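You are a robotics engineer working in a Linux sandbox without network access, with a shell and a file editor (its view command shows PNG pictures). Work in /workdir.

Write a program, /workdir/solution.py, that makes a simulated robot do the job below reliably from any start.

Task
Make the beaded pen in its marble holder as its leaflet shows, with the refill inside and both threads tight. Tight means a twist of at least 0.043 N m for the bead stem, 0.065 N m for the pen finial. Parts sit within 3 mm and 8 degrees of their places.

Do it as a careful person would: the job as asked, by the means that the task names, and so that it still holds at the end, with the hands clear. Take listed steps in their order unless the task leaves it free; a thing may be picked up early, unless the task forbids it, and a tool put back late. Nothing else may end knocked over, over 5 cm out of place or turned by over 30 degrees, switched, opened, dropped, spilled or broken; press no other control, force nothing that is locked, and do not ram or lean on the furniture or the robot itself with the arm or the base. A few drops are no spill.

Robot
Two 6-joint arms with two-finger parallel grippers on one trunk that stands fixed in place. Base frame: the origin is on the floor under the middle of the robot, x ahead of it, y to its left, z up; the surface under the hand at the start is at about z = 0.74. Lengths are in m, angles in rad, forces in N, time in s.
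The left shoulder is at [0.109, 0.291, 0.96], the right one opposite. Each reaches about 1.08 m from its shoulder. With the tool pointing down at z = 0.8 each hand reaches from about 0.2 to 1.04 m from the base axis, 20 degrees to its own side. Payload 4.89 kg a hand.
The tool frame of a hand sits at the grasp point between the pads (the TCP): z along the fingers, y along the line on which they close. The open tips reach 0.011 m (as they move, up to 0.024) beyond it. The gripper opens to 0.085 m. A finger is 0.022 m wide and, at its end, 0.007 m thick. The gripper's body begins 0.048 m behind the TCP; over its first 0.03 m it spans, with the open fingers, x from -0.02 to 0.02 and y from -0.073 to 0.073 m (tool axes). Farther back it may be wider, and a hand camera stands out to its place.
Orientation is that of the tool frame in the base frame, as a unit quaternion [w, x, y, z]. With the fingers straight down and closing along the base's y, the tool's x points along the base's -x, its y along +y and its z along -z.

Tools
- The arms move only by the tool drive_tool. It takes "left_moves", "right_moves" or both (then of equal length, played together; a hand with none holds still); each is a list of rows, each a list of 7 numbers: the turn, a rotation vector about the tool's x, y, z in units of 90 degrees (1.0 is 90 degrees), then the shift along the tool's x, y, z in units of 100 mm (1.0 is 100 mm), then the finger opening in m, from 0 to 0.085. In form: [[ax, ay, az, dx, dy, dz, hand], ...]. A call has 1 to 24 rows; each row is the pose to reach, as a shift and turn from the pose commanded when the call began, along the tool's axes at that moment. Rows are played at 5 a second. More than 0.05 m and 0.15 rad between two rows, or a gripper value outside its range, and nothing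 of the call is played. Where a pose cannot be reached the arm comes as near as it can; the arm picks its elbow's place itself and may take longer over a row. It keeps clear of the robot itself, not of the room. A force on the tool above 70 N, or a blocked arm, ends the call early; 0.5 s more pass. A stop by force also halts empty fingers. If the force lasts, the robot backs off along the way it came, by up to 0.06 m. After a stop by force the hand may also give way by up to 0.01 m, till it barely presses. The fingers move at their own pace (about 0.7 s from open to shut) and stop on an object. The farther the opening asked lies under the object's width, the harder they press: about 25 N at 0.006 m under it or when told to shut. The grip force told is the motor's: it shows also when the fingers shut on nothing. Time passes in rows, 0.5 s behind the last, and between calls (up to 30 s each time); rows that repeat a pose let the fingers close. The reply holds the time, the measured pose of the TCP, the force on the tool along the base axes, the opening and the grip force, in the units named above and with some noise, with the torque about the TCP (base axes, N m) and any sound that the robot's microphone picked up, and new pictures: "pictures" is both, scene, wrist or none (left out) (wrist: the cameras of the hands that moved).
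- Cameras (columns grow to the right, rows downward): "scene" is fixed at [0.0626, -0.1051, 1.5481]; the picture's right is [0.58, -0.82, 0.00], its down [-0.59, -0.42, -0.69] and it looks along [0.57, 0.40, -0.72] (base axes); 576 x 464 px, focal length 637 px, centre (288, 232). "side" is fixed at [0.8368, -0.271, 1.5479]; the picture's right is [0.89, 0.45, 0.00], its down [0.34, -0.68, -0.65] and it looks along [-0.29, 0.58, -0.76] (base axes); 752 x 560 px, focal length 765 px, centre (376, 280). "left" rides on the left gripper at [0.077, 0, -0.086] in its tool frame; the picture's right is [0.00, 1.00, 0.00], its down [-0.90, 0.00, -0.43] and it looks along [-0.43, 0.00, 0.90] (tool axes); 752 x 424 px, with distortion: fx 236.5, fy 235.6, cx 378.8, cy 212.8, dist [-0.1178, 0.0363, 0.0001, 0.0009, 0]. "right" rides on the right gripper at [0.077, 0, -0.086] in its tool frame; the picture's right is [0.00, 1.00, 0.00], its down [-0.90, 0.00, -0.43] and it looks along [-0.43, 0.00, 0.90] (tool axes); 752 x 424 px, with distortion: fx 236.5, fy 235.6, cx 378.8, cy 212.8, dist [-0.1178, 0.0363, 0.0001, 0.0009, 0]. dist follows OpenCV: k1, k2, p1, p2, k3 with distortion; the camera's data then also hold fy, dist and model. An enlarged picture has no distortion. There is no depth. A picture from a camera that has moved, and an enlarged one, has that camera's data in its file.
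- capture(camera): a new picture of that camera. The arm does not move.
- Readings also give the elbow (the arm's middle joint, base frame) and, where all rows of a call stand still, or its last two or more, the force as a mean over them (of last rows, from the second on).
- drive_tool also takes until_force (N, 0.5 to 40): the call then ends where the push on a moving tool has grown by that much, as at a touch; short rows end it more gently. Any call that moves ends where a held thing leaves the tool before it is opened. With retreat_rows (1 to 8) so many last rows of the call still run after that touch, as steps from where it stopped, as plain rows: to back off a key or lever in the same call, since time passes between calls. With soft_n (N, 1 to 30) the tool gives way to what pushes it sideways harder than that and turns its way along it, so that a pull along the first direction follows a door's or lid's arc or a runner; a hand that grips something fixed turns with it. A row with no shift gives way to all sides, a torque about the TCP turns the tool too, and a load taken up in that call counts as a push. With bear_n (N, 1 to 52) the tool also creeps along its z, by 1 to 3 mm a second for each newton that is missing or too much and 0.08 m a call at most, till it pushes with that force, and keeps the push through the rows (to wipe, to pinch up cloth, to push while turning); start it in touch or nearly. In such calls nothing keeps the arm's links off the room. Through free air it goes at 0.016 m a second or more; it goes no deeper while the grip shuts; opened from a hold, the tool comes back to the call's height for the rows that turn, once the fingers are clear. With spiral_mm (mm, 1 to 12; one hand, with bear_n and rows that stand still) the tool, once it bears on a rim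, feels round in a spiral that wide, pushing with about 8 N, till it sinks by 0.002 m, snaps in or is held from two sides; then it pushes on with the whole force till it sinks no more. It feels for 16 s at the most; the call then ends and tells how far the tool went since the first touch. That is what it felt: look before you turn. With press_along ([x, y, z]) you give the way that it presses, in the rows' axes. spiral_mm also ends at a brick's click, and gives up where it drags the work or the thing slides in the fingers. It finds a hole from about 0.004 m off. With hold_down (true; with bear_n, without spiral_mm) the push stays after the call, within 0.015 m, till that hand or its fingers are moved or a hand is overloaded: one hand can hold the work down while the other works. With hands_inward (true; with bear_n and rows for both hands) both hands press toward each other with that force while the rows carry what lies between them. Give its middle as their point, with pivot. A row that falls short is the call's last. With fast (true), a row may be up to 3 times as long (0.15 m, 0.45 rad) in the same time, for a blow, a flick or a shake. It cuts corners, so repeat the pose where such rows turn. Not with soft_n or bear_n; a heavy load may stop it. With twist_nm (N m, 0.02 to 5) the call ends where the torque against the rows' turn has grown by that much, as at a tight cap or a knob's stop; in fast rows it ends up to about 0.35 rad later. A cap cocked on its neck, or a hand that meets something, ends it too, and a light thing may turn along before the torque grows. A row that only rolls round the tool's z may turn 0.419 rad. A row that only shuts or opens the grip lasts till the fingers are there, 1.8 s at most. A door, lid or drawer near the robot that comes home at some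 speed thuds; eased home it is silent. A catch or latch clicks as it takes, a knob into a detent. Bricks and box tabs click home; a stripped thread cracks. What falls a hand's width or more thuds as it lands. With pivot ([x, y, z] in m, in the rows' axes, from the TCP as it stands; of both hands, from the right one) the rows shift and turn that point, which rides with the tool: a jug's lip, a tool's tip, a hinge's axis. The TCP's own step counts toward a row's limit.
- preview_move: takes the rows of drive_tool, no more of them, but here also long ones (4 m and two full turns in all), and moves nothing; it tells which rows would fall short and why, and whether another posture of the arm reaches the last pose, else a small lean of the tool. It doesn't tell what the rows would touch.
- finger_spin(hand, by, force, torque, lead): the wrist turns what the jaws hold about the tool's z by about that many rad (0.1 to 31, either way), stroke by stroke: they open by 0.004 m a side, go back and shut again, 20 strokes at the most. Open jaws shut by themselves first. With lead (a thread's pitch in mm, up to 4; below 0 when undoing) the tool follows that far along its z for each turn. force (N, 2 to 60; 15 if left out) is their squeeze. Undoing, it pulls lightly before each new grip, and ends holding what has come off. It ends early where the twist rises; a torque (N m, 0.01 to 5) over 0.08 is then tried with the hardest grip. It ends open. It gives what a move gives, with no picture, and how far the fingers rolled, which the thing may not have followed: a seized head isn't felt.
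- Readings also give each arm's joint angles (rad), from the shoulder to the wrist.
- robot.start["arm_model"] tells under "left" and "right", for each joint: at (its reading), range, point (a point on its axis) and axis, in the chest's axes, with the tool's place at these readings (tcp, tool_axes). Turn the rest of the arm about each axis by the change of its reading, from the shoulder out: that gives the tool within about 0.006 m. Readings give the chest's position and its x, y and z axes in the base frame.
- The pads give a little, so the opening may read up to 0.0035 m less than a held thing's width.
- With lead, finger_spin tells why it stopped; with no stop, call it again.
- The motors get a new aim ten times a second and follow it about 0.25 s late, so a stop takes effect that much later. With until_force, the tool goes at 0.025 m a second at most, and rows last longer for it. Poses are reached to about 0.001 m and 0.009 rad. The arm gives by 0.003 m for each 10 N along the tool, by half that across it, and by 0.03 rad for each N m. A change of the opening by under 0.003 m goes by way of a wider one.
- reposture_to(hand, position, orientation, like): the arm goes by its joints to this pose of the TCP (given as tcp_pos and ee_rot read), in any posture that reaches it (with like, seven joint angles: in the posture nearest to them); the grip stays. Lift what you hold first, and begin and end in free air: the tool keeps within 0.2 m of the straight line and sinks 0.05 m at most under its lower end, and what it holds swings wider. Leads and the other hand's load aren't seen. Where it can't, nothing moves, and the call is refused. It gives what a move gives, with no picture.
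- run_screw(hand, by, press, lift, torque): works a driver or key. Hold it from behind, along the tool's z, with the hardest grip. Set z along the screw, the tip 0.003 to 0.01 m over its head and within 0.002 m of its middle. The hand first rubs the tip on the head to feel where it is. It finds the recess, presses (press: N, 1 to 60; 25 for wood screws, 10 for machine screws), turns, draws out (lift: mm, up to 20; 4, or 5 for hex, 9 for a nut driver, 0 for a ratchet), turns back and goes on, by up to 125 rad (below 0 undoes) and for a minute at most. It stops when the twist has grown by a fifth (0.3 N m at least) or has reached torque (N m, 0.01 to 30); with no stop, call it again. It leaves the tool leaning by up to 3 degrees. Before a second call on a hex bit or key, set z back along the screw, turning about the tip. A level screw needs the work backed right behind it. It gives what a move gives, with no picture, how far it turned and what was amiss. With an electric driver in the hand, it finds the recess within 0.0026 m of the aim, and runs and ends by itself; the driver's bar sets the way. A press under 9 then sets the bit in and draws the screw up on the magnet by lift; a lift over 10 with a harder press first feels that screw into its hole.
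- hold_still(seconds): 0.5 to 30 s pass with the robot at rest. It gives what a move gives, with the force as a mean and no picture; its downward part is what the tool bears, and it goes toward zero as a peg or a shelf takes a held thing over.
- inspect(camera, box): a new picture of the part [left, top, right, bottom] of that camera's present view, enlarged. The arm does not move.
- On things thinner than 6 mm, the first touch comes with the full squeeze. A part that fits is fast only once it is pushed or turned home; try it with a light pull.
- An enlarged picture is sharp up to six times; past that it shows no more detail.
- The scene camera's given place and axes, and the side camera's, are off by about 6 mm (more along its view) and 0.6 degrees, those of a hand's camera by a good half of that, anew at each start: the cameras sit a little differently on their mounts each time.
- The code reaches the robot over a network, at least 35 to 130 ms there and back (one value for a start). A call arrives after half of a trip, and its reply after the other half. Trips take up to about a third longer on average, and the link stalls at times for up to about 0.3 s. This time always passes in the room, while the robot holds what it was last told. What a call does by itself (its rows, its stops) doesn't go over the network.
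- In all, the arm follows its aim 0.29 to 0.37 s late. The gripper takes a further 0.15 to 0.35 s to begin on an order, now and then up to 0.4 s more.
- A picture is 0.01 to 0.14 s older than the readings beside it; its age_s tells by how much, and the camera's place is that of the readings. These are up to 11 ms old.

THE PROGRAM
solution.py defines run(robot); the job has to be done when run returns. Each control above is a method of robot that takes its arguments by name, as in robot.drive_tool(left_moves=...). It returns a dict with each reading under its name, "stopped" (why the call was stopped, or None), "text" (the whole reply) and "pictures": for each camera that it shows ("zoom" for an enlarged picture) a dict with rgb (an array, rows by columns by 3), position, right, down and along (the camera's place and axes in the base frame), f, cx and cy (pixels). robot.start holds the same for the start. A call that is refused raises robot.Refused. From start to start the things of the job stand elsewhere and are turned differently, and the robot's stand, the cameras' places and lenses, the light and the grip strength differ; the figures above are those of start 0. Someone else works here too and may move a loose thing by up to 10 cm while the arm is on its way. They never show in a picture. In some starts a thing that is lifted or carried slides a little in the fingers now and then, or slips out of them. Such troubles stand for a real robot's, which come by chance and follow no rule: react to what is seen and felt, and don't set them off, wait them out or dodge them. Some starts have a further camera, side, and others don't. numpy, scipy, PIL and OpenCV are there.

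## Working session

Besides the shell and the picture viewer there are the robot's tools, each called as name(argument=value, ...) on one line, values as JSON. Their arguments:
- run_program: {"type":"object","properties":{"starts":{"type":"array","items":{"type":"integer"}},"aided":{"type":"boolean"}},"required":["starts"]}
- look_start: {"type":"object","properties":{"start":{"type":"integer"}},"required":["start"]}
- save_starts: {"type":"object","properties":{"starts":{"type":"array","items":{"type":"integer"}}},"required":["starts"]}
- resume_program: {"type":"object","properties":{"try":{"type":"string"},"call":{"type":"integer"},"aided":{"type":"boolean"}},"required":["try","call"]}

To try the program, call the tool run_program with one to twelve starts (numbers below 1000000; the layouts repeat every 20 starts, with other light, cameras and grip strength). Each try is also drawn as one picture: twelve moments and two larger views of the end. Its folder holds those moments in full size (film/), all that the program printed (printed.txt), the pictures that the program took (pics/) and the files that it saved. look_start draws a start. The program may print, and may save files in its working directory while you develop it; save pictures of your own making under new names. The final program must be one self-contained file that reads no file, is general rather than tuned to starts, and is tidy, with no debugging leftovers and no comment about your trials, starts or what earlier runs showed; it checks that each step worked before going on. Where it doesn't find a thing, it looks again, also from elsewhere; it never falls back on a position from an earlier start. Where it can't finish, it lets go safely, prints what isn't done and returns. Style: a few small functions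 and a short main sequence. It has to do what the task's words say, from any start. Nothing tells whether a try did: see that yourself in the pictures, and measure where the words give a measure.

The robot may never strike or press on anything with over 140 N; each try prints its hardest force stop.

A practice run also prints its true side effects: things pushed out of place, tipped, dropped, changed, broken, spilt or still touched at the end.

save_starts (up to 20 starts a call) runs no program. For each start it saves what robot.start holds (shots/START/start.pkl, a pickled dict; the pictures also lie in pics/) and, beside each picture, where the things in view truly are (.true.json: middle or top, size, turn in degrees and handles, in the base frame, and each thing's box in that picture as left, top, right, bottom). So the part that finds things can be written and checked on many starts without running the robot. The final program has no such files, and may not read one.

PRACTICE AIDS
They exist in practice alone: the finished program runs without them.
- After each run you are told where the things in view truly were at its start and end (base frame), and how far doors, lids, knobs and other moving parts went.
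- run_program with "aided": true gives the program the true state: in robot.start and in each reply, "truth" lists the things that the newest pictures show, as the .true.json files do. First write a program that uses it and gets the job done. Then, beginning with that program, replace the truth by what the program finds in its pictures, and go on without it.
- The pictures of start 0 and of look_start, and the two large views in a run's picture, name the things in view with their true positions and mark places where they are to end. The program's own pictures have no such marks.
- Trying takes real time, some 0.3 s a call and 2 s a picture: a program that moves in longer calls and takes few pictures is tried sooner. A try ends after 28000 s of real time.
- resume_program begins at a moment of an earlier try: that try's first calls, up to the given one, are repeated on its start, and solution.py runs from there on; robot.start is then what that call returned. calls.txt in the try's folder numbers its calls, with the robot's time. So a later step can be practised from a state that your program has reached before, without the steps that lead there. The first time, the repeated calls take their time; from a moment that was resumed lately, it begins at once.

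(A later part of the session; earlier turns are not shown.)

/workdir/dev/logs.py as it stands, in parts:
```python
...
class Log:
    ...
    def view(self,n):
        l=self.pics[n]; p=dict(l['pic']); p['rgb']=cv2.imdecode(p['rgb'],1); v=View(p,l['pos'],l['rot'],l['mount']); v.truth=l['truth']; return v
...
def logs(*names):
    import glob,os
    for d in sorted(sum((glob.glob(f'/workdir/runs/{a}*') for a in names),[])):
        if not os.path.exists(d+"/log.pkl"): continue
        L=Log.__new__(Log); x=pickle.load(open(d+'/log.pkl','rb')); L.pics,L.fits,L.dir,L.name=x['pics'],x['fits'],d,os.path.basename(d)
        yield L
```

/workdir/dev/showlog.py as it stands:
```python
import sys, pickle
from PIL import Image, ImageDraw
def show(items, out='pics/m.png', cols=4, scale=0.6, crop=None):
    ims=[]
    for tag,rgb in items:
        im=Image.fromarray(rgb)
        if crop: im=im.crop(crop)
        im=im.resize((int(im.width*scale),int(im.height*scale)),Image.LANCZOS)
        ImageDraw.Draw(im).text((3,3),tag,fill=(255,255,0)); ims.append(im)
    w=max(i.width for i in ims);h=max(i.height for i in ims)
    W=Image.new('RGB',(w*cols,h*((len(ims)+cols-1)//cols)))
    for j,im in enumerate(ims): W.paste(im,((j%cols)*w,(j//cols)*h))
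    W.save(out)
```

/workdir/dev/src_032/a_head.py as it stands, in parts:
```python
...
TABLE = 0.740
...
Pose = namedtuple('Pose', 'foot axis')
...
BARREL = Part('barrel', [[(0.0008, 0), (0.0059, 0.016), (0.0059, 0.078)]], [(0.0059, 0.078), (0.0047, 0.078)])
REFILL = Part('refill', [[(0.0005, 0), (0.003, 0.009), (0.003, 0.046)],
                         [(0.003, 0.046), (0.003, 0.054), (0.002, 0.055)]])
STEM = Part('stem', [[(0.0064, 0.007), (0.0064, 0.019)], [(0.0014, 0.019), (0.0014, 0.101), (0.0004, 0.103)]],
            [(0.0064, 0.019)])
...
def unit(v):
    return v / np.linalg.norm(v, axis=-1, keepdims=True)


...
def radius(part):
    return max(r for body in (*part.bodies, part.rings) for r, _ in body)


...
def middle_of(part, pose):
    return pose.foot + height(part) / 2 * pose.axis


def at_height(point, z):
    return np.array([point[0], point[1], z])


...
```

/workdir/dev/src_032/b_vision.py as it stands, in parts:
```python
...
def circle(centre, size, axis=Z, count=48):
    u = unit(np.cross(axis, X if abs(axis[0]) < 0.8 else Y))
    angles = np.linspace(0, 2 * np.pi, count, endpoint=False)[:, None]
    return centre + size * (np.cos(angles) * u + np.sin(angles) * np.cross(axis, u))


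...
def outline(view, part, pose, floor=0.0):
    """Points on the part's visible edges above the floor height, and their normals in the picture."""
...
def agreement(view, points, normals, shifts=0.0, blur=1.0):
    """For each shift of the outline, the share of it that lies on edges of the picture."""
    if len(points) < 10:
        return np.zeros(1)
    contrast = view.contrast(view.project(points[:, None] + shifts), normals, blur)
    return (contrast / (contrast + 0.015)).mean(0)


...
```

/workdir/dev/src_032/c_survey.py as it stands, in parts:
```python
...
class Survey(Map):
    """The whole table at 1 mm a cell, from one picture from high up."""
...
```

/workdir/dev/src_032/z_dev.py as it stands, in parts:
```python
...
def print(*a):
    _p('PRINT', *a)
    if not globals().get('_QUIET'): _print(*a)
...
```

run_program(starts=[0,1,2,3,9,18], aided=true)

```text
start 0: the program ran to its end; ended at 105 s after 68 calls; force stops 0; side effects: none; picture: runs/033_start0/film.png
truly, at the start (base frame, m): pen barrel middle [0.691, 0.394, 0.783], turned -74.0 degrees; ink refill middle [0.648, 0.382, 0.777], turned -74.0 degrees; brass spacer bead middle [0.622, 0.105, 0.744], turned 107.0 degrees; teal clay bead middle [0.721, 0.248, 0.745], turned 135.0 degrees; pink clay bead middle [0.599, 0.034, 0.746], turned 158.0 degrees; daisy clay bead middle [0.718, 0.092, 0.748], turned 82.0 degrees; purple clay bead middle [0.668, 0.126, 0.746], turned 6.0 degrees; white clay bead middle [0.479, 0.246, 0.745], turned 58.0 degrees; brass spacer bead middle [0.456, 0.16, 0.744], turned 58.0 degrees; bead stem middle [0.605, 0.369, 0.818], turned -74.0 degrees; pen finial middle [0.541, 0.265, 0.747], turned -136.0 degrees; earring box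 middle [0.525, -0.058, 0.749], turned -86.0 degrees; pink mailer left inner wall middle [0.543, -0.143, 0.741], turned to -0.0 degrees (shut 90.0, open 0.0); pendant box middle [0.635, -0.058, 0.749], turned -86.0 degrees; pink mailer left wall top middle [0.543, -0.174, 0.741], turned to -0.0 degrees (shut 90.0, open 0.0); pen parts block middle [0.648, 0.382, 0.757], turned -74.0 degrees
truly, at the end (base frame, m): pen barrel middle [0.66, 0.313, 0.746], turned -32.0 degrees; ink refill middle [0.69, 0.289, 0.743], turned 162.0 degrees; brass spacer bead middle [0.622, 0.105, 0.744], turned 107.0 degrees; teal clay bead middle [0.721, 0.248, 0.745], turned 135.0 degrees; pink clay bead middle [0.599, 0.034, 0.746], turned 158.0 degrees; daisy clay bead middle [0.718, 0.092, 0.748], turned 82.0 degrees; purple clay bead middle [0.668, 0.126, 0.746], turned 6.0 degrees; white clay bead middle [0.479, 0.246, 0.745], turned 58.0 degrees; brass spacer bead middle [0.456, 0.16, 0.744], turned 58.0 degrees; bead stem middle [0.565, 0.327, 0.744], turned -128.0 degrees; pen finial middle [0.541, 0.265, 0.747], turned -136.0 degrees; pen parts block middle [0.648, 0.381, 0.757], turned -74.0 degrees; marble pen holder middle [0.635, 0.23, 0.761], turned -90.0 degrees; pink mailer left outer wall middle [0.543, -0.205, 0.741], turned to -0.0 degrees (shut 90.0, open 0.0); pink mailer left wall top middle [0.543, -0.174, 0.741], turned to -0.0 degrees (shut 90.0, open 0.0); pink mailer left back ear middle [0.621, -0.214, 0.741], turned to 0.0 degrees (shut 90.0, open 0.0)
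truly, parts that move: pink mailer left inner wall turns from 90 (shut) to 0 (open) degrees: -0 at the start, -0 to -0 on the way, -0 at the end; pink mailer left wall top turns from 90 (shut) to 0 (open) degrees: -0 at the start, -0 to -0 on the way, -0 at the end; pink mailer left outer wall turns from 90 (shut) to 0 (open) degrees: -0 at the start, -0 to -0 on the way, -0 at the end; pink mailer left back ear turns from 90 (shut) to 0 (open) degrees: 0 at the start, 0 to 0 on the way, 0 at the end; pink mailer left front ear turns from 90 (shut) to 0 (open) degrees: -0 at the start, -0 to -0 on the way, -0 at the end
barrel [0.7 0.3 0.7] -32.0 90 [0.738, 0.753]
refill [0.7 0.3 0.7] 162.0 90 [0.739, 0.748]
stem [0.6 0.3 0.7] -128.0 93 [0.734, 0.755]
sim 105 s, real 214 s, 22 pictures

start 1: the program ran to its end; ended at 107 s after 68 calls; force stops 0; side effects: none; picture: runs/033_start1/film.png
truly, at the start (base frame, m): pen barrel middle [0.806, 0.345, 0.783], turned -80.0 degrees; ink refill middle [0.762, 0.337, 0.777], turned -80.0 degrees; brass spacer bead middle [0.601, 0.225, 0.744], turned 148.0 degrees; teal clay bead middle [0.806, 0.114, 0.745], turned 64.0 degrees; pink clay bead middle [0.649, 0.341, 0.746], turned -75.0 degrees; daisy clay bead middle [0.656, 0.202, 0.748], turned 88.0 degrees; purple clay bead middle [0.606, 0.395, 0.746], turned -38.0 degrees; white clay bead middle [0.85, 0.25, 0.745], turned -127.0 degrees; brass spacer bead middle [0.678, 0.072, 0.744], turned 122.0 degrees; bead stem middle [0.718, 0.33, 0.818], turned -80.0 degrees; pen finial middle [0.838, 0.205, 0.747], turned 173.0 degrees; earring box middle [0.625, -0.058, 0.749], turned -86.0 degrees; pendant box middle [0.735, -0.058, 0.749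], turned -86.0 degrees; pink mailer left inner wall middle [0.643, -0.143, 0.741], turned to -0.0 degrees (shut 90.0, open 0.0); pink mailer left wall top middle [0.643, -0.174, 0.741], turned to -0.0 degrees (shut 90.0, open 0.0); pink mailer left front ear middle [0.565, -0.214, 0.741], turned to -0.0 degrees (shut 90.0, open 0.0)
truly, at the end (base frame, m): pen barrel middle [0.755, 0.277, 0.783], turned 15.0 degrees; ink refill middle [0.676, 0.286, 0.743], turned -65.0 degrees; brass spacer bead middle [0.601, 0.225, 0.744], turned 148.0 degrees; teal clay bead middle [0.806, 0.114, 0.745], turned 64.0 degrees; pink clay bead middle [0.649, 0.341, 0.746], turned -75.0 degrees; daisy clay bead middle [0.639, 0.193, 0.748], turned 168.0 degrees; purple clay bead middle [0.606, 0.395, 0.746], turned -38.0 degrees; white clay bead middle [0.85, 0.25, 0.745], turned -127.0 degrees; brass spacer bead middle [0.678, 0.072, 0.744], turned 122.0 degrees; bead stem middle [0.678, 0.257, 0.744], turned -38.0 degrees; pen finial middle [0.838, 0.205, 0.747], turned 173.0 degrees; marble pen holder middle [0.735, 0.23, 0.761], turned -90.0 degrees; pen parts block middle [0.762, 0.337, 0.757], turned -81.0 degrees; pink mailer left front ear middle [0.565, -0.214, 0.741], turned to -0.0 degrees (shut 90.0, open 0.0); pink mailer left outer wall middle [0.643, -0.205, 0.741], turned to -0.0 degrees (shut 90.0, open 0.0); pink mailer left wall top middle [0.643, -0.174, 0.741], turned to -0.0 degrees (shut 90.0, open 0.0)
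truly, parts that move: pink mailer left inner wall turns from 90 (shut) to 0 (open) degrees: -0 at the start, -0 to -0 on the way, -0 at the end; pink mailer left wall top turns from 90 (shut) to 0 (open) degrees: -0 at the start, -0 to -0 on the way, -0 at the end; pink mailer left front ear turns from 90 (shut) to 0 (open) degrees: -0 at the start, -0 to -0 on the way, -0 at the end; pink mailer left outer wall turns from 90 (shut) to 0 (open) degrees: -0 at the start, -0 to -0 on the way, -0 at the end; pink mailer front wall turns from 90 (shut) to 0 (open) degrees: 0 at the start, 0 to 0 on the way, 0 at the end
barrel [0.8 0.3 0.8] 15.0 81 [0.769, 0.796]
refill [0.7 0.3 0.7] -65.0 90 [0.739, 0.747]
stem [0.7 0.3 0.7] -38.0 93 [0.733, 0.756]
sim 107 s, real 256 s, 22 pictures

start 2: the program ran to its end; ended at 110 s after 68 calls; force stops 0; side effects: none; picture: runs/033_start2/film.png
truly, at the start (base frame, m): pen barrel middle [0.798, 0.332, 0.783], turned -93.0 degrees; ink refill middle [0.754, 0.334, 0.777], turned -93.0 degrees; brass spacer bead middle [0.764, 0.188, 0.744], turned -82.0 degrees; teal clay bead middle [0.898, 0.096, 0.745], turned -131.0 degrees; pink clay bead middle [0.728, 0.059, 0.746], turned 1.0 degrees; daisy clay bead middle [0.655, 0.188, 0.748], turned 96.0 degrees; purple clay bead middle [0.887, 0.478, 0.746], turned -36.0 degrees; white clay bead middle [0.917, 0.186, 0.745], turned -151.0 degrees; brass spacer bead middle [0.821, 0.041, 0.744], turned 47.0 degrees; bead stem middle [0.709, 0.337, 0.818], turned -93.0 degrees; pen finial middle [0.767, 0.253, 0.747], turned 148.0 degrees; earring box middle [0.725, -0.058, 0.749], turned -86.0 degrees; pink mailer left inner wall middle [0.743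, -0.143, 0.741], turned to -0.0 degrees (shut 90.0, open 0.0); pink mailer left front ear middle [0.665, -0.215, 0.741], turned to -0.0 degrees (shut 90.0, open 0.0); pink mailer left wall top middle [0.743, -0.174, 0.741], turned to -0.0 degrees (shut 90.0, open 0.0); pink mailer left outer wall middle [0.743, -0.205, 0.741], turned to -0.0 degrees (shut 90.0, open 0.0)
truly, at the end (base frame, m): pen barrel middle [0.802, 0.314, 0.813], turned -89.0 degrees; ink refill middle [0.77, 0.302, 0.743], turned -93.0 degrees; brass spacer bead middle [0.764, 0.188, 0.744], turned -82.0 degrees; teal clay bead middle [0.898, 0.096, 0.745], turned -131.0 degrees; pink clay bead middle [0.728, 0.059, 0.746], turned 1.0 degrees; daisy clay bead middle [0.655, 0.188, 0.748], turned 96.0 degrees; purple clay bead middle [0.887, 0.478, 0.746], turned -36.0 degrees; white clay bead middle [0.917, 0.186, 0.745], turned -151.0 degrees; brass spacer bead middle [0.821, 0.041, 0.744], turned 47.0 degrees; bead stem middle [0.765, 0.25, 0.756], turned -116.0 degrees; pen finial middle [0.767, 0.252, 0.747], turned 148.0 degrees; marble pen holder middle [0.835, 0.23, 0.761], turned -90.0 degrees; pen parts block middle [0.754, 0.334, 0.757], turned -93.0 degrees; pink mailer left front ear middle [0.665, -0.215, 0.741], turned to -0.0 degrees (shut 90.0, open 0.0); pink mailer front wall middle [0.663, -0.315, 0.741], turned to 0.0 degrees (shut 90.0, open 0.0); pink mailer left outer wall middle [0.743, -0.205, 0.741], turned to -0.0 degrees (shut 90.0, open 0.0)
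truly, parts that move: pink mailer left inner wall turns from 90 (shut) to 0 (open) degrees: -0 at the start, -0 to -0 on the way, -0 at the end; pink mailer left front ear turns from 90 (shut) to 0 (open) degrees: -0 at the start, -0 to -0 on the way, -0 at the end; pink mailer left wall top turns from 90 (shut) to 0 (open) degrees: -0 at the start, -0 to -0 on the way, -0 at the end; pink mailer left outer wall turns from 90 (shut) to 0 (open) degrees: -0 at the start, -0 to -0 on the way, -0 at the end; pink mailer front wall turns from 90 (shut) to 0 (open) degrees: 0 at the start, 0 to 0 on the way, 0 at the end
barrel [0.8 0.3 0.8] -89.0 0 [0.774, 0.852]
refill [0.8 0.3 0.7] -93.0 90 [0.74, 0.747]
stem [0.8 0.2 0.8] -116.0 77 [0.737, 0.775]
sim 110 s, real 253 s, 22 pictures

start 3: the program ran to its end; ended at 111 s after 68 calls; force stops 0; side effects: none; picture: runs/033_start3/film.png
truly, at the start (base frame, m): pen barrel middle [0.543, 0.4, 0.783], turned -98.0 degrees; ink refill middle [0.499, 0.406, 0.777], turned -98.0 degrees; brass spacer bead middle [0.416, 0.219, 0.744], turned -3.0 degrees; teal clay bead middle [0.411, 0.285, 0.745], turned -141.0 degrees; pink clay bead middle [0.344, 0.299, 0.746], turned -96.0 degrees; daisy clay bead middle [0.593, 0.333, 0.748], turned 43.0 degrees; purple clay bead middle [0.592, 0.113, 0.746], turned 86.0 degrees; white clay bead middle [0.535, 0.045, 0.745], turned 168.0 degrees; brass spacer bead middle [0.438, 0.152, 0.744], turned -55.0 degrees; bead stem middle [0.454, 0.412, 0.818], turned -98.0 degrees; pen finial middle [0.451, 0.062, 0.747], turned -102.0 degrees; pen parts block middle [0.499, 0.406, 0.757], turned -98.0 degrees; pendant box middle [0.535, -0.058, 0.749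], turned -86.0 degrees; pen leaflet middle [0.772, 0.343, 0.873], turned -102.0 degrees; earring box middle [0.425, -0.058, 0.749], turned -86.0 degrees; pink mailer left lid wing middle [0.603, -0.221, 0.741], turned to 0.0 degrees (shut 90.0, open 0.0)
truly, at the end (base frame, m): pen barrel middle [0.467, 0.331, 0.746], turned -55.0 degrees; ink refill middle [0.505, 0.369, 0.743], turned 78.0 degrees; brass spacer bead middle [0.416, 0.219, 0.744], turned -3.0 degrees; teal clay bead middle [0.411, 0.285, 0.745], turned -141.0 degrees; pink clay bead middle [0.344, 0.299, 0.746], turned -96.0 degrees; daisy clay bead middle [0.593, 0.333, 0.748], turned 43.0 degrees; purple clay bead middle [0.592, 0.113, 0.746], turned 86.0 degrees; white clay bead middle [0.535, 0.045, 0.745], turned 168.0 degrees; brass spacer bead middle [0.438, 0.152, 0.744], turned -55.0 degrees; bead stem middle [0.509, 0.28, 0.765], turned -156.0 degrees; pen finial middle [0.451, 0.062, 0.747], turned -102.0 degrees; marble pen holder middle [0.535, 0.23, 0.761], turned -90.0 degrees; pen parts block middle [0.499, 0.406, 0.757], turned -98.0 degrees; pink mailer left back ear middle [0.521, -0.214, 0.741], turned to 0.0 degrees (shut 90.0, open 0.0); pink mailer left lid wing middle [0.603, -0.221, 0.741], turned to 0.0 degrees (shut 90.0, open 0.0); pink mailer lid middle [0.602, -0.315, 0.741], turned to -0.0 degrees (shut 90.0, open 0.0)
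truly, parts that move: pink mailer left lid wing turns from 90 (shut) to 0 (open) degrees: 0 at the start, 0 to 0 on the way, 0 at the end; pink mailer left back ear turns from 90 (shut) to 0 (open) degrees: 0 at the start, 0 to 0 on the way, 0 at the end; pink mailer back wall turns from 90 (shut) to 0 (open) degrees: -0 at the start, -0 to -0 on the way, -0 at the end; pink mailer lid turns from 90 (shut) to 0 (open) degrees: -0 at the start, -0 to -0 on the way, -0 at the end; pink mailer left outer wall turns from 90 (shut) to 0 (open) degrees: -0 at the start, -0 to -0 on the way, -0 at the end
barrel [0.5 0.3 0.7] -55.0 90 [0.737, 0.754]
refill [0.5 0.4 0.7] 78.0 90 [0.739, 0.747]
stem [0.5 0.3 0.8] -156.0 64 [0.736, 0.795]
sim 110 s, real 261 s, 22 pictures

start 9: the program ran to its end; ended at 107 s after 68 calls; force stops 0; side effects: none; picture: runs/033_start9/film.png
truly, at the start (base frame, m): pen barrel middle [0.752, 0.398, 0.783], turned -111.0 degrees; ink refill middle [0.71, 0.414, 0.777], turned -111.0 degrees; brass spacer bead middle [0.693, 0.141, 0.744], turned -55.0 degrees; teal clay bead middle [0.807, 0.174, 0.745], turned -156.0 degrees; pink clay bead middle [0.545, 0.215, 0.746], turned -72.0 degrees; daisy clay bead middle [0.537, 0.082, 0.748], turned -153.0 degrees; purple clay bead middle [0.704, 0.31, 0.746], turned -162.0 degrees; white clay bead middle [0.568, 0.297, 0.745], turned 34.0 degrees; brass spacer bead middle [0.774, 0.326, 0.744], turned -145.0 degrees; bead stem middle [0.668, 0.43, 0.818], turned -111.0 degrees; pen finial middle [0.643, 0.206, 0.747], turned 111.0 degrees; earring box middle [0.625, -0.058, 0.749], turned -86.0 degrees; pink mailer left inner wall middle [0.643, -0.143, 0.741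], turned to -0.0 degrees (shut 90.0, open 0.0); pink mailer left wall top middle [0.643, -0.174, 0.741], turned to -0.0 degrees (shut 90.0, open 0.0); pink mailer left front ear middle [0.565, -0.214, 0.741], turned to -0.0 degrees (shut 90.0, open 0.0); pendant box middle [0.735, -0.058, 0.749], turned -86.0 degrees
truly, at the end (base frame, m): pen barrel middle [0.778, 0.305, 0.746], turned 120.0 degrees; ink refill middle [0.711, 0.309, 0.743], turned -74.0 degrees; brass spacer bead middle [0.693, 0.141, 0.744], turned -55.0 degrees; teal clay bead middle [0.807, 0.174, 0.745], turned -156.0 degrees; pink clay bead middle [0.545, 0.215, 0.746], turned -72.0 degrees; daisy clay bead middle [0.537, 0.082, 0.748], turned -153.0 degrees; purple clay bead middle [0.699, 0.318, 0.746], turned -158.0 degrees; white clay bead middle [0.568, 0.297, 0.745], turned 34.0 degrees; brass spacer bead middle [0.774, 0.326, 0.744], turned -145.0 degrees; bead stem middle [0.634, 0.311, 0.744], turned -26.0 degrees; pen finial middle [0.643, 0.206, 0.747], turned 111.0 degrees; pen parts block middle [0.709, 0.414, 0.757], turned -111.0 degrees; marble pen holder middle [0.735, 0.23, 0.761], turned -90.0 degrees; pink mailer left front ear middle [0.565, -0.214, 0.741], turned to -0.0 degrees (shut 90.0, open 0.0); pink mailer left outer wall middle [0.643, -0.205, 0.741], turned to -0.0 degrees (shut 90.0, open 0.0); pink mailer left wall top middle [0.643, -0.174, 0.741], turned to -0.0 degrees (shut 90.0, open 0.0)
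truly, parts that move: pink mailer left inner wall turns from 90 (shut) to 0 (open) degrees: -0 at the start, -0 to -0 on the way, -0 at the end; pink mailer left wall top turns from 90 (shut) to 0 (open) degrees: -0 at the start, -0 to -0 on the way, -0 at the end; pink mailer left front ear turns from 90 (shut) to 0 (open) degrees: -0 at the start, -0 to -0 on the way, -0 at the end; pink mailer left outer wall turns from 90 (shut) to 0 (open) degrees: -0 at the start, -0 to -0 on the way, -0 at the end; pink mailer front wall turns from 90 (shut) to 0 (open) degrees: 0 at the start, 0 to 0 on the way, 0 at the end
barrel [0.8 0.3 0.7] 120.0 90 [0.738, 0.753]
refill [0.7 0.3 0.7] -74.0 90 [0.739, 0.748]
stem [0.6 0.3 0.7] -26.0 93 [0.732, 0.756]
sim 107 s, real 247 s, 22 pictures

start 18: the program ran to its end; ended at 107 s after 68 calls; force stops 0; side effects: none; picture: runs/033_start18/film.png
truly, at the start (base frame, m): pen barrel middle [0.681, 0.337, 0.783], turned -80.0 degrees; ink refill middle [0.637, 0.329, 0.777], turned -80.0 degrees; brass spacer bead middle [0.74, 0.299, 0.744], turned -170.0 degrees; teal clay bead middle [0.492, 0.35, 0.745], turned 162.0 degrees; pink clay bead middle [0.559, 0.164, 0.746], turned 40.0 degrees; daisy clay bead middle [0.473, 0.166, 0.748], turned -13.0 degrees; purple clay bead middle [0.673, 0.076, 0.746], turned 153.0 degrees; white clay bead middle [0.568, 0.078, 0.745], turned 61.0 degrees; brass spacer bead middle [0.62, 0.063, 0.744], turned 157.0 degrees; bead stem middle [0.592, 0.321, 0.818], turned -80.0 degrees; pen finial middle [0.523, 0.261, 0.747], turned -46.0 degrees; earring box middle [0.525, -0.058, 0.749], turned -86.0 degrees; pendant box middle [0.635, -0.058, 0.749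], turned -86.0 degrees; pink mailer left inner wall middle [0.543, -0.143, 0.741], turned to -0.0 degrees (shut 90.0, open 0.0); pink mailer left wall top middle [0.543, -0.174, 0.741], turned to -0.0 degrees (shut 90.0, open 0.0); pen parts block middle [0.637, 0.329, 0.757], turned -80.0 degrees
truly, at the end (base frame, m): pen barrel middle [0.699, 0.272, 0.746], turned 103.0 degrees; ink refill middle [0.616, 0.323, 0.777], turned -129.0 degrees; brass spacer bead middle [0.74, 0.299, 0.744], turned -170.0 degrees; teal clay bead middle [0.492, 0.35, 0.745], turned 162.0 degrees; pink clay bead middle [0.559, 0.164, 0.746], turned 40.0 degrees; daisy clay bead middle [0.473, 0.166, 0.748], turned -13.0 degrees; purple clay bead middle [0.673, 0.076, 0.746], turned 153.0 degrees; white clay bead middle [0.568, 0.078, 0.745], turned 61.0 degrees; brass spacer bead middle [0.62, 0.063, 0.744], turned 157.0 degrees; bead stem middle [0.642, 0.286, 0.744], turned -100.0 degrees; pen finial middle [0.523, 0.261, 0.747], turned -46.0 degrees; pen parts block middle [0.636, 0.331, 0.757], turned -81.0 degrees; marble pen holder middle [0.635, 0.23, 0.761], turned -90.0 degrees; pink mailer left outer wall middle [0.543, -0.205, 0.741], turned to -0.0 degrees (shut 90.0, open 0.0); pink mailer left wall top middle [0.543, -0.174, 0.741], turned to -0.0 degrees (shut 90.0, open 0.0); pink mailer left back ear middle [0.621, -0.214, 0.741], turned to 0.0 degrees (shut 90.0, open 0.0)
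truly, parts that move: pink mailer left inner wall turns from 90 (shut) to 0 (open) degrees: -0 at the start, -0 to -0 on the way, -0 at the end; pink mailer left wall top turns from 90 (shut) to 0 (open) degrees: -0 at the start, -0 to -0 on the way, -0 at the end; pink mailer left outer wall turns from 90 (shut) to 0 (open) degrees: -0 at the start, -0 to -0 on the way, -0 at the end; pink mailer left back ear turns from 90 (shut) to 0 (open) degrees: 0 at the start, 0 to 0 on the way, 0 at the end; pink mailer left front ear turns from 90 (shut) to 0 (open) degrees: -0 at the start, -0 to -0 on the way, -0 at the end
barrel [0.7 0.3 0.7] 103.0 90 [0.738, 0.753]
refill [0.6 0.3 0.8] -129.0 90 [0.773, 0.781]
stem [0.6 0.3 0.7] -100.0 93 [0.732, 0.756]
sim 106 s, real 227 s, 22 pictures
```

```bash
cd /workdir; cat > /tmp/a.py <<'E'
import sys; sys.path.insert(0,'/workdir/dev')
from logs import *
ims=[]
for L in logs('033'):
    v=L.view(len(L.pics)-1)
    ims.append(cv2.resize(cv2.cvtColor(v.rgb,cv2.COLOR_RGB2BGR),(600,338),interpolation=cv2.INTER_AREA)); print(L.name,v.rgb.shape)
cv2.imwrite('/workdir/pics/m.png',np.vstack([np.hstack(ims[:3]),np.hstack(ims[3:])]))
E
python3 /tmp/a.py
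```

```text
033_start0 (421, 752, 3)
033_start1 (421, 752, 3)
033_start18 (421, 752, 3)
033_start2 (421, 752, 3)
033_start3 (421, 752, 3)
033_start9 (421, 752, 3)
```

View /workdir/pics/m.png

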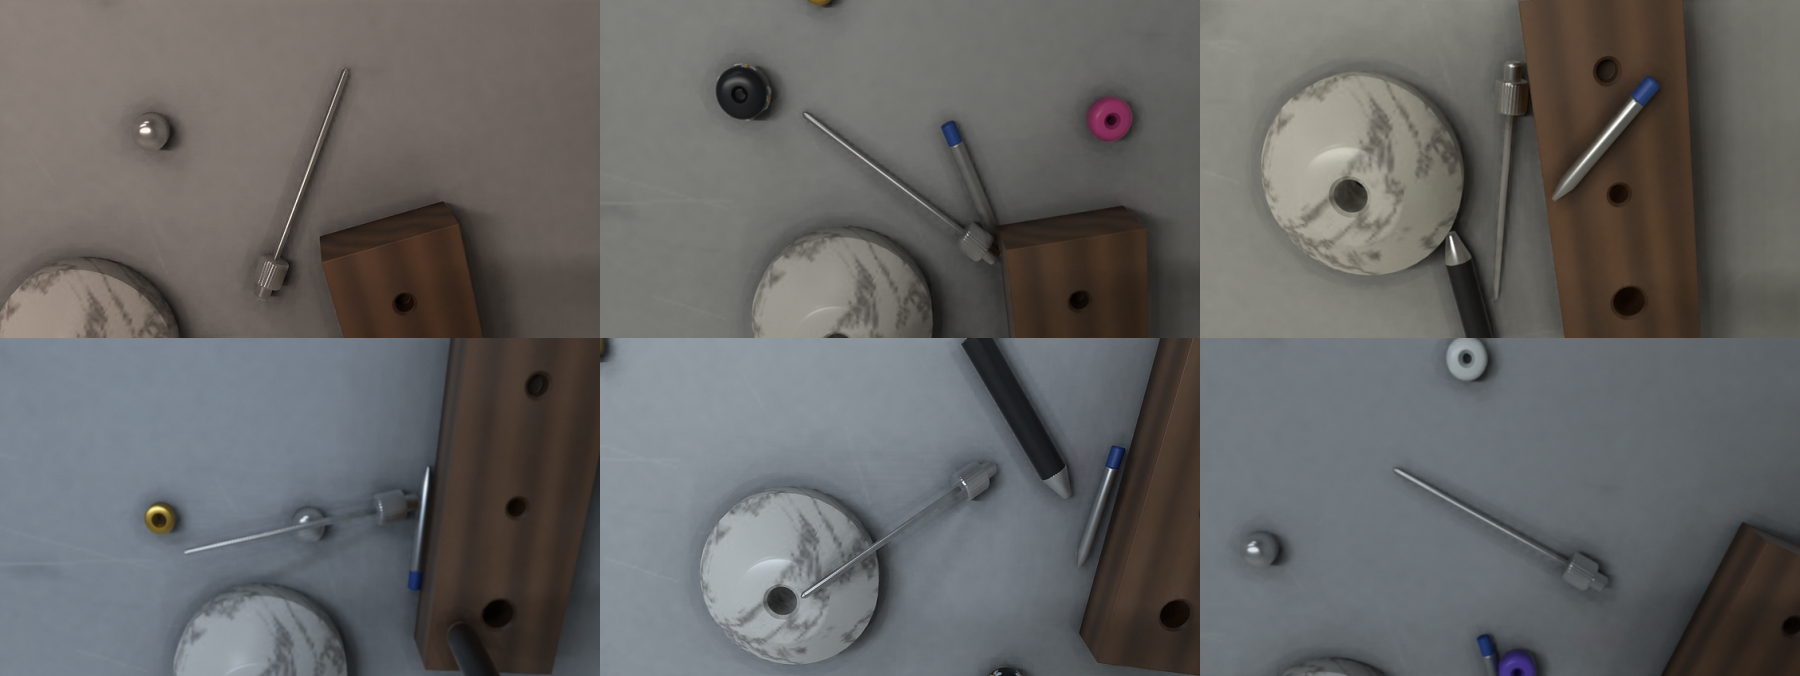

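```bash
cd /workdir; cat > dev/tfall.py <<'E'
import sys; sys.path.insert(0,'/workdir/dev')
from logs import *
from multiprocessing import Pool
HANDLES = {'stem': (0.013, 0.055), 'refill': (0.04, 0.0), 'barrel': (0.062, 0.0)}
def lying_pose(part, place, way):
    handle, droop = HANDLES[part.name]
    axis = unit(way - droop * Z)
    return Pose(at_height(place, TABLE + radius(part)) - handle * axis, axis)
def lying(self, part):
    rim = (0.5 * radius(part) < self.depth) & (self.depth < 0.012)
    places = self.cells[::2, ::2][rim[::2, ::2]][:32000]
    middle = at_height(self.view.pos, 0)
    found = []
    for way in circle(0, 1, count=120):
        points, normals = outline(self.view, part, lying_pose(part, middle, way))
        scores = agreement(self.view, points[::3], normals[::3], places - middle, 1.5)
        found.append((scores.max(), places[scores.argmax()], way))
    return sorted(found, key=lambda f: -f[0]), len(places)
def job(a):
    name, n = a
    L = Log(name); out = []
    v = L.view(n); S = Survey(v)
    T = {t['name']: t for k in range(len(L.pics) - 6, len(L.pics)) for t in L.pics[k]['truth']}
    for part in (BARREL, REFILL, STEM):
        t = [t for k, t in T.items() if part.name in k][0]
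        t0 = time.time(); found, count = lying(S, part)
        def err(f): return 1e3 * np.linalg.norm((middle_of(part, lying_pose(part, f[1], f[2])) - t['centre'])[:2])
        wrong = next((f for f in found if err(f) > 25), (0,))
        right = next((f for f in found if err(f) < 12), (0,))
        out.append('%s %d %-6s tilt %3d z %.3f | best %.2f err %3.0f head %4.0f (yaw %4.0f) | right %.2f wrong %.2f | %d places %.0f s' % (name[9:], n, part.name, t['tilt'], t['centre'][2], found[0][0], err(found[0]), np.degrees(np.arctan2(found[0][2][1], found[0][2][0])), t['yaw'], right[0], wrong[0], count, time.time() - t0))
    return out
if __name__ == '__main__':
    jobs = [(L.name, n) for L in logs('033') for n in (16, 17)]
    with Pool(6) as p:
        for l in sorted(sum(p.map(job, jobs), []), key=lambda l: l.split()[2]): print(l)
E
nproc; OMP_NUM_THREADS=1 timeout 560 python3 dev/tfall.py
```

```text
2
```

```bash
cd /workdir; pkill -f tfall.py; cat > /tmp/b.py <<'E'
import sys; sys.path.insert(0,'/workdir/dev')
from tfall import *
L=Log('033_start0'); v=L.view(16); t=time.time(); S=Survey(v); print('survey',time.time()-t, [p['by'] for p in L.pics[-7:]])
part=STEM
rim = (0.5 * radius(part) < S.depth) & (S.depth < 0.012)
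places = S.cells[::2, ::2][rim[::2, ::2]]; print(len(places))
middle = at_height(v.pos, 0)
t=time.time(); points, normals = outline(v, part, lying_pose(part, middle, X)); s=agreement(v, points[::3], normals[::3], places - middle, 1.5); print(len(points),time.time()-t)
E
timeout 120 python3 /tmp/b.py
```

```text
survey 1.6726222038269043 ['sight', 'g', 'g', 'g', '_main', '_main', '_main']
99566Traceback (most recent call last):
  File "/tmp/b.py", line 8, in <module>
    t=time.time(); points, normals = outline(v, part, lying_pose(part, middle, X)); s=agreement(v, points[::3], normals[::3], places - middle, 1.5); print(len(points),time.time()-t)
                                                                                      ~~~~~~~~~^^^^^^^^^^^^^^^^^^^^^^^^^^^^^^^^^^^^^^^^^^^^^^^^^^^^
  File "<string>", line 187, in agreement
  File "<string>", line 152, in contrast
  File "<string>", line 152, in <genexpr>
cv2.error: OpenCV(4.12.0) /io/opencv/modules/imgproc/src/imgwarp.cpp:1713: error: (-215:Assertion failed) dst.cols < SHRT_MAX && dst.rows < SHRT_MAX && src.cols < SHRT_MAX && src.rows < SHRT_MAX in function 'remap'
```

```bash
cd /workdir; ls; ls src dev; wc -l src/*; cat build.sh
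```

```text
build.sh
dev
mont.py
pics
runs
shots
solution.py
src
start0
dev:
base.py
drops.py
e1.py
e2.py
e3.py
e4.py
e5.py
e6.py
e7.py
e8.py
events.py
fin.pkl
inhand.py
kin.py
layouts.py
lean.py
leanscore.py
logs.py
nud.py
onpen.py
saved.py
showlog.py
slides.py
slips.py
solution_026.py
src_023
src_032
src_v1
t1.py
t2.py
tcal.py
tclose.py
tdaisy.py
tfall.py
tfh.py
tfin.py
tfin2.py
tfin3.py
tfin4.py
tfin5.py
tfin6.py
tfin7.py
tfin8.py
tgrip.py
tgrip2.py
thover.py
tleaf.py
tlow.py
tlycol.py
tmap.py
tsight.py
tslide.py
tsurvey.py
vis.py
x1.py
x10.py
x2.py
x3.py
x4.py
x5.py
x6.py
x7.py
x8.py
x9.py

src:
a_head.py
b_vision.py
c_survey.py
d_hand.py
e_job.py
z_dev.py
  100 src/a_head.py
  150 src/b_vision.py
  123 src/c_survey.py
  129 src/d_hand.py
  591 src/e_job.py
   79 src/z_dev.py
 1172 total
#!/bin/bash
# usage: build.sh [final | extra.py]
cd /workdir
if [ "$1" = final ]; then cat src/[a-y]_*.py > solution.py; else cat src/[a-y]_*.py $1 src/z_dev.py > solution.py; fi
python3 -c "import ast;ast.parse(open('solution.py').read())" && wc -l solution.py
```

```bash
cd /workdir; cat src/a_head.py src/b_vision.py
```

```text
"""Makes the beaded pen in its marble holder.

The left hand fetches every part and finds it with its own camera, by matching the part's
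outline to the picture. The right hand holds the barrel while a thread is turned.
"""
from collections import namedtuple
from contextlib import suppress
from itertools import product

import cv2
import numpy as np
from scipy import ndimage
from scipy.optimize import least_squares
from scipy.spatial.distance import cdist
from scipy.spatial.transform import Rotation

X, Y, Z = np.eye(3)

# Heights above the floor, in m.
TABLE = 0.740
BLOCK_TOP = TABLE + 0.034
PEN_HINGE = TABLE + 0.031
HOLDER_TOP = TABLE + 0.042
BARREL_TOP = TABLE + 0.084
COLLAR_TOP = TABLE + 0.096
ROD_TOP = TABLE + 0.180
TRAVEL = ROD_TOP + 0.045
OPEN = 0.03
LEFT_SHOULDER = np.array([0.06, 0.42])

# A part is a solid of revolution: convex bodies and sharp rings, as (radius, height) over its foot.
# Its tint is its colour against the table's: log red/green, log blue/green, log brightness.
Part = namedtuple('Part', 'name bodies rings tint', defaults=[(), None])
Pose = namedtuple('Pose', 'foot axis')


def bead(name, radius, height, corner, tint):
    lower = [(radius - corner * (1 - np.sin(t)), corner * (1 - np.cos(t))) for t in np.linspace(0, np.pi / 2, 6)]
    return Part(name + ' bead', [lower + [(r, height - h) for r, h in lower]], [(0.0032, height)], tint)


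BRASS = bead('brass', 0.0064, 0.008, 0.0007, (0.2, -0.62, -0.25))
TEAL = bead('teal', 0.0076, 0.010, 0.0024, (-0.68, 0.0, -0.35))
PINK = bead('pink', 0.0084, 0.012, 0.0030, (0.77, 0.46, -0.15))
DAISY = bead('daisy', 0.0097, 0.016, 0.0043, (0.0, 0.05, -0.85))
PURPLE = bead('purple', 0.0084, 0.012, 0.0030, (0.21, 0.69, -0.3))
WHITE = bead('white', 0.0076, 0.010, 0.0024, (0.0, 0.0, 0.28))
FINIAL = Part('finial', [[(0.0062, 0), (0.007, 0.0009), (0.007, 0.0098), (0.0055, 0.0122), (0.0036, 0.0133),
                          (0.0015, 0.014)]], [], (0.0, 0.0, -0.15))
BEADS = [BRASS, TEAL, PINK, DAISY, PURPLE, WHITE, BRASS]
SMALL_PARTS = [BRASS, TEAL, PINK, DAISY, PURPLE, WHITE, FINIAL]
BARREL = Part('barrel', [[(0.0008, 0), (0.0059, 0.016), (0.0059, 0.078)]], [(0.0059, 0.078), (0.0047, 0.078)])
REFILL = Part('refill', [[(0.0005, 0), (0.003, 0.009), (0.003, 0.046)],
                         [(0.003, 0.046), (0.003, 0.054), (0.002, 0.055)]])
STEM = Part('stem', [[(0.0064, 0.007), (0.0064, 0.019)], [(0.0014, 0.019), (0.0014, 0.101), (0.0004, 0.103)]],
            [(0.0064, 0.019)])
HOLDER = Part('holder', [], [(0.0063, 0.0405), (0.0078, 0.042)])


class Failed(Exception):
    """A step has gone wrong."""


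class Slipped(Failed):
    """The part has left the fingers."""


def unit(v):
    return v / np.linalg.norm(v, axis=-1, keepdims=True)


def height(part):
    return max(h for body in (*part.bodies, part.rings) for _, h in body)


def radius(part):
    return max(r for body in (*part.bodies, part.rings) for r, _ in body)


def top_of(part, pose):
    return pose.foot + height(part) * pose.axis


def middle_of(part, pose):
    return pose.foot + height(part) / 2 * pose.axis


def at_height(point, z):
    return np.array([point[0], point[1], z])


def turn(vector):
    return Rotation.from_rotvec(vector).as_matrix()


def downward(yaw, tilt=0.0):
    """Orientation of a hand that points down, tipped about the line on which it closes."""
    return turn(yaw * Z) @ np.diag([-1.0, 1.0, -1.0]) @ turn(tilt * Y)


# ---------------------------------------------------------------- pictures

def slopes(rgb, blur):
    """Colour slopes along the columns and the rows, relative to the local brightness."""
    soft = cv2.GaussianBlur(np.log(rgb.astype(np.float32) + 15), (0, 0), blur)
    return cv2.Sobel(soft, -1, 1, 0) * (blur / 8), cv2.Sobel(soft, -1, 0, 1) * (blur / 8)


def crossing(gx, gy, nx, ny):
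    """How strongly the colour changes along the direction n, and not across it."""
    return np.maximum(np.linalg.norm(gx * nx + gy * ny, axis=-1) - np.linalg.norm(gx * ny - gy * nx, axis=-1), 0)


class View:
    """A picture of a hand's camera, with the camera's place corrected by the error of its mount."""

    def __init__(self, picture, hand_pos, hand_rot, mount):
        self.rgb, self.hand_pos, self.hand_rot = picture['rgb'], hand_pos, hand_rot
        self.focal = np.array([picture['f'], picture.get('fy', picture['f'])])
        self.centre = np.array([picture['cx'], picture['cy']]) - 0.5
        self.bend = picture.get('dist', [0, 0])[:2]
        self.given = Rotation.from_matrix([picture['right'], picture['down'], picture['along']]).as_matrix()
        self.slopes = {}
        self.remount(mount)

    def remount(self, mount):
        self.pos = self.hand_pos + mount[:3] @ self.given
        self.axes = turn(mount[3:]) @ self.given

    def project(self, points):
        local = (points - self.pos) @ self.axes.T
        flat = local[..., :2] / np.maximum(local[..., 2:], 1e-3)
        r2 = (flat * flat).sum(-1, keepdims=True)
        return flat * (1 + self.bend[0] * r2 + self.bend[1] * r2 * r2) * self.focal + self.centre

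    def shows(self, pixels):
        return ((pixels > 1) & (pixels < np.array(self.rgb.shape[1::-1]) - 2)).all(-1)

    def scale(self, point):
        """Pixels per metre at that point."""
        return self.focal[0] / ((point - self.pos) @ self.axes[2])

    def colours(self, points):
        pixels = self.project(points).astype(np.float32)
        return cv2.remap(self.rgb, pixels[..., 0], pixels[..., 1], cv2.INTER_LINEAR)

    def contrast(self, pixels, normals, blur=1.0):
        """Edge strength at rows of pixels, each row with its own normal."""
        if blur not in self.slopes:
            self.slopes[blur] = slopes(self.rgb, blur)
        pixels = pixels.astype(np.float32)
        gx, gy = (cv2.remap(g, pixels[..., 0], pixels[..., 1], cv2.INTER_LINEAR) for g in self.slopes[blur])
        return crossing(gx, gy, normals[:, None, :1], normals[:, None, 1:])


def circle(centre, size, axis=Z, count=48):
    u = unit(np.cross(axis, X if abs(axis[0]) < 0.8 else Y))
    angles = np.linspace(0, 2 * np.pi, count, endpoint=False)[:, None]
    return centre + size * (np.cos(angles) * u + np.sin(angles) * np.cross(axis, u))


def silhouette(view, body, pose, count=96):
    surface = np.concatenate([circle(pose.foot + h * pose.axis, r, pose.axis, 72) for r, h in body])
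    pixels = view.project(surface)
    hull = cv2.convexHull(pixels.astype(np.float32), returnPoints=False)[:, 0]
    hull = np.r_[hull, hull[0]]
    way = np.r_[0, np.cumsum(np.linalg.norm(np.diff(pixels[hull], axis=0), axis=1))]
    stops = np.linspace(0, way[-1], count, endpoint=False)
    return np.stack([np.interp(stops, way, coordinate) for coordinate in surface[hull].T], 1)


def outline(view, part, pose, floor=0.0):
    """Points on the part's visible edges above the floor height, and their normals in the picture."""
    loops = [silhouette(view, body, pose) for body in part.bodies]
    loops += [circle(pose.foot + h * pose.axis, r, pose.axis) for r, h in part.rings]
    pixels = [view.project(loop) for loop in loops]
    along = np.concatenate([unit(np.roll(p, -1, 0) - np.roll(p, 1, 0)) for p in pixels])
    points = np.concatenate(loops)
    keep = (points[:, 2] > floor) & view.shows(np.concatenate(pixels))
    return points[keep], along[keep, ::-1] * [1, -1]


def agreement(view, points, normals, shifts=0.0, blur=1.0):
    """For each shift of the outline, the share of it that lies on edges of the picture."""
    if len(points) < 10:
        return np.zeros(1)
    contrast = view.contrast(view.project(points[:, None] + shifts), normals, blur)
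    return (contrast / (contrast + 0.015)).mean(0)


def nearest_edges(view, points, normals, reach):
    """The picture's edges within reach (pixels) of the outline, and a weight for each."""
    steps = np.linspace(-reach, reach, 25)
    pixels = view.project(points)
    contrast = view.contrast(pixels[:, None] + steps[:, None] * normals[:, None], normals)
    best = (contrast * (1 - 0.4 * (steps / reach) ** 2)).argmax(1)
    strength = contrast[np.arange(len(best)), best] * (best > 0) * (best < len(steps) - 1)
    return pixels + steps[best, None] * normals, strength / (strength + 0.015)


def search(views, part, pose, reach, floor=0.0, hinge=None):
    """The pose within reach where the part's outline agrees best with the pictures.

    The part is shifted level or, given the height of a hinge, leant so that its top shifts.
    """
    top = top_of(part, pose)
    steps = np.linspace(-reach, reach, 2 * min(int(reach * views[0].scale(top) / 2) + 1, 45) + 1)
    shifts = np.stack(np.meshgrid(steps, steps, [0]), -1).reshape(-1, 3)

    def share(z):
        return np.ones_like(z) if hinge is None else (z - hinge) / (top[2] - hinge)

    total = 0
    for view in views:
        points, normals = outline(view, part, pose, floor)
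        total = total + agreement(view, points, normals, share(points[:, 2:, None]) * shifts, 1.5)
    foot = pose.foot + share(pose.foot[2]) * shifts[total.argmax()]
    return Pose(foot, unit(top + shifts[total.argmax()] - foot))


def refine(views, part, pose, floor=0.0, rise=0.0, lean=0.0):
    """Fits the pose to the edges; it may also rise (m) and lean (rad) by about so much. Gives pose and score."""
    give = np.array([0.003, 0.003, rise, lean, lean, lean])
    middle, change = middle_of(part, pose), np.zeros(6)

    def moved(points, change):
        return (points - middle) @ turn(change[3:] * give[3:]).T + middle + change[:3] * give[:3]

    def posed(change):
        return Pose(moved(pose.foot, change), turn(change[3:] * give[3:]) @ pose.axis)

    for reach in (3, 2):
        pairs = []
        for view in views:
            points, normals = outline(view, part, posed(change), floor)
            if len(points):
                at_rest = (points - middle - change[:3] * give[:3]) @ turn(change[3:] * give[3:]) + middle
                pairs.append((view, at_rest, normals, *nearest_edges(view, points, normals, reach)))
        change = least_squares(lambda c: np.concatenate([c] + [
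            ((view.project(moved(points, c)) - edges) * normals).sum(1) * weights
            for view, points, normals, edges, weights in pairs]), change, loss='soft_l1', f_scale=reach / 5).x
    pose = posed(change)
    return pose, np.mean([agreement(view, *outline(view, part, pose, floor))[0] for view in views])


def locate(views, part, pose, reach, floor=0.0, hinge=None, rise=0.0, lean=0.0):
    """Where the part is, near the given pose, and how well its outline agrees there (0 to 1)."""
    return refine(views, part, search(views, part, pose, reach, floor, hinge), floor, rise, lean)
```

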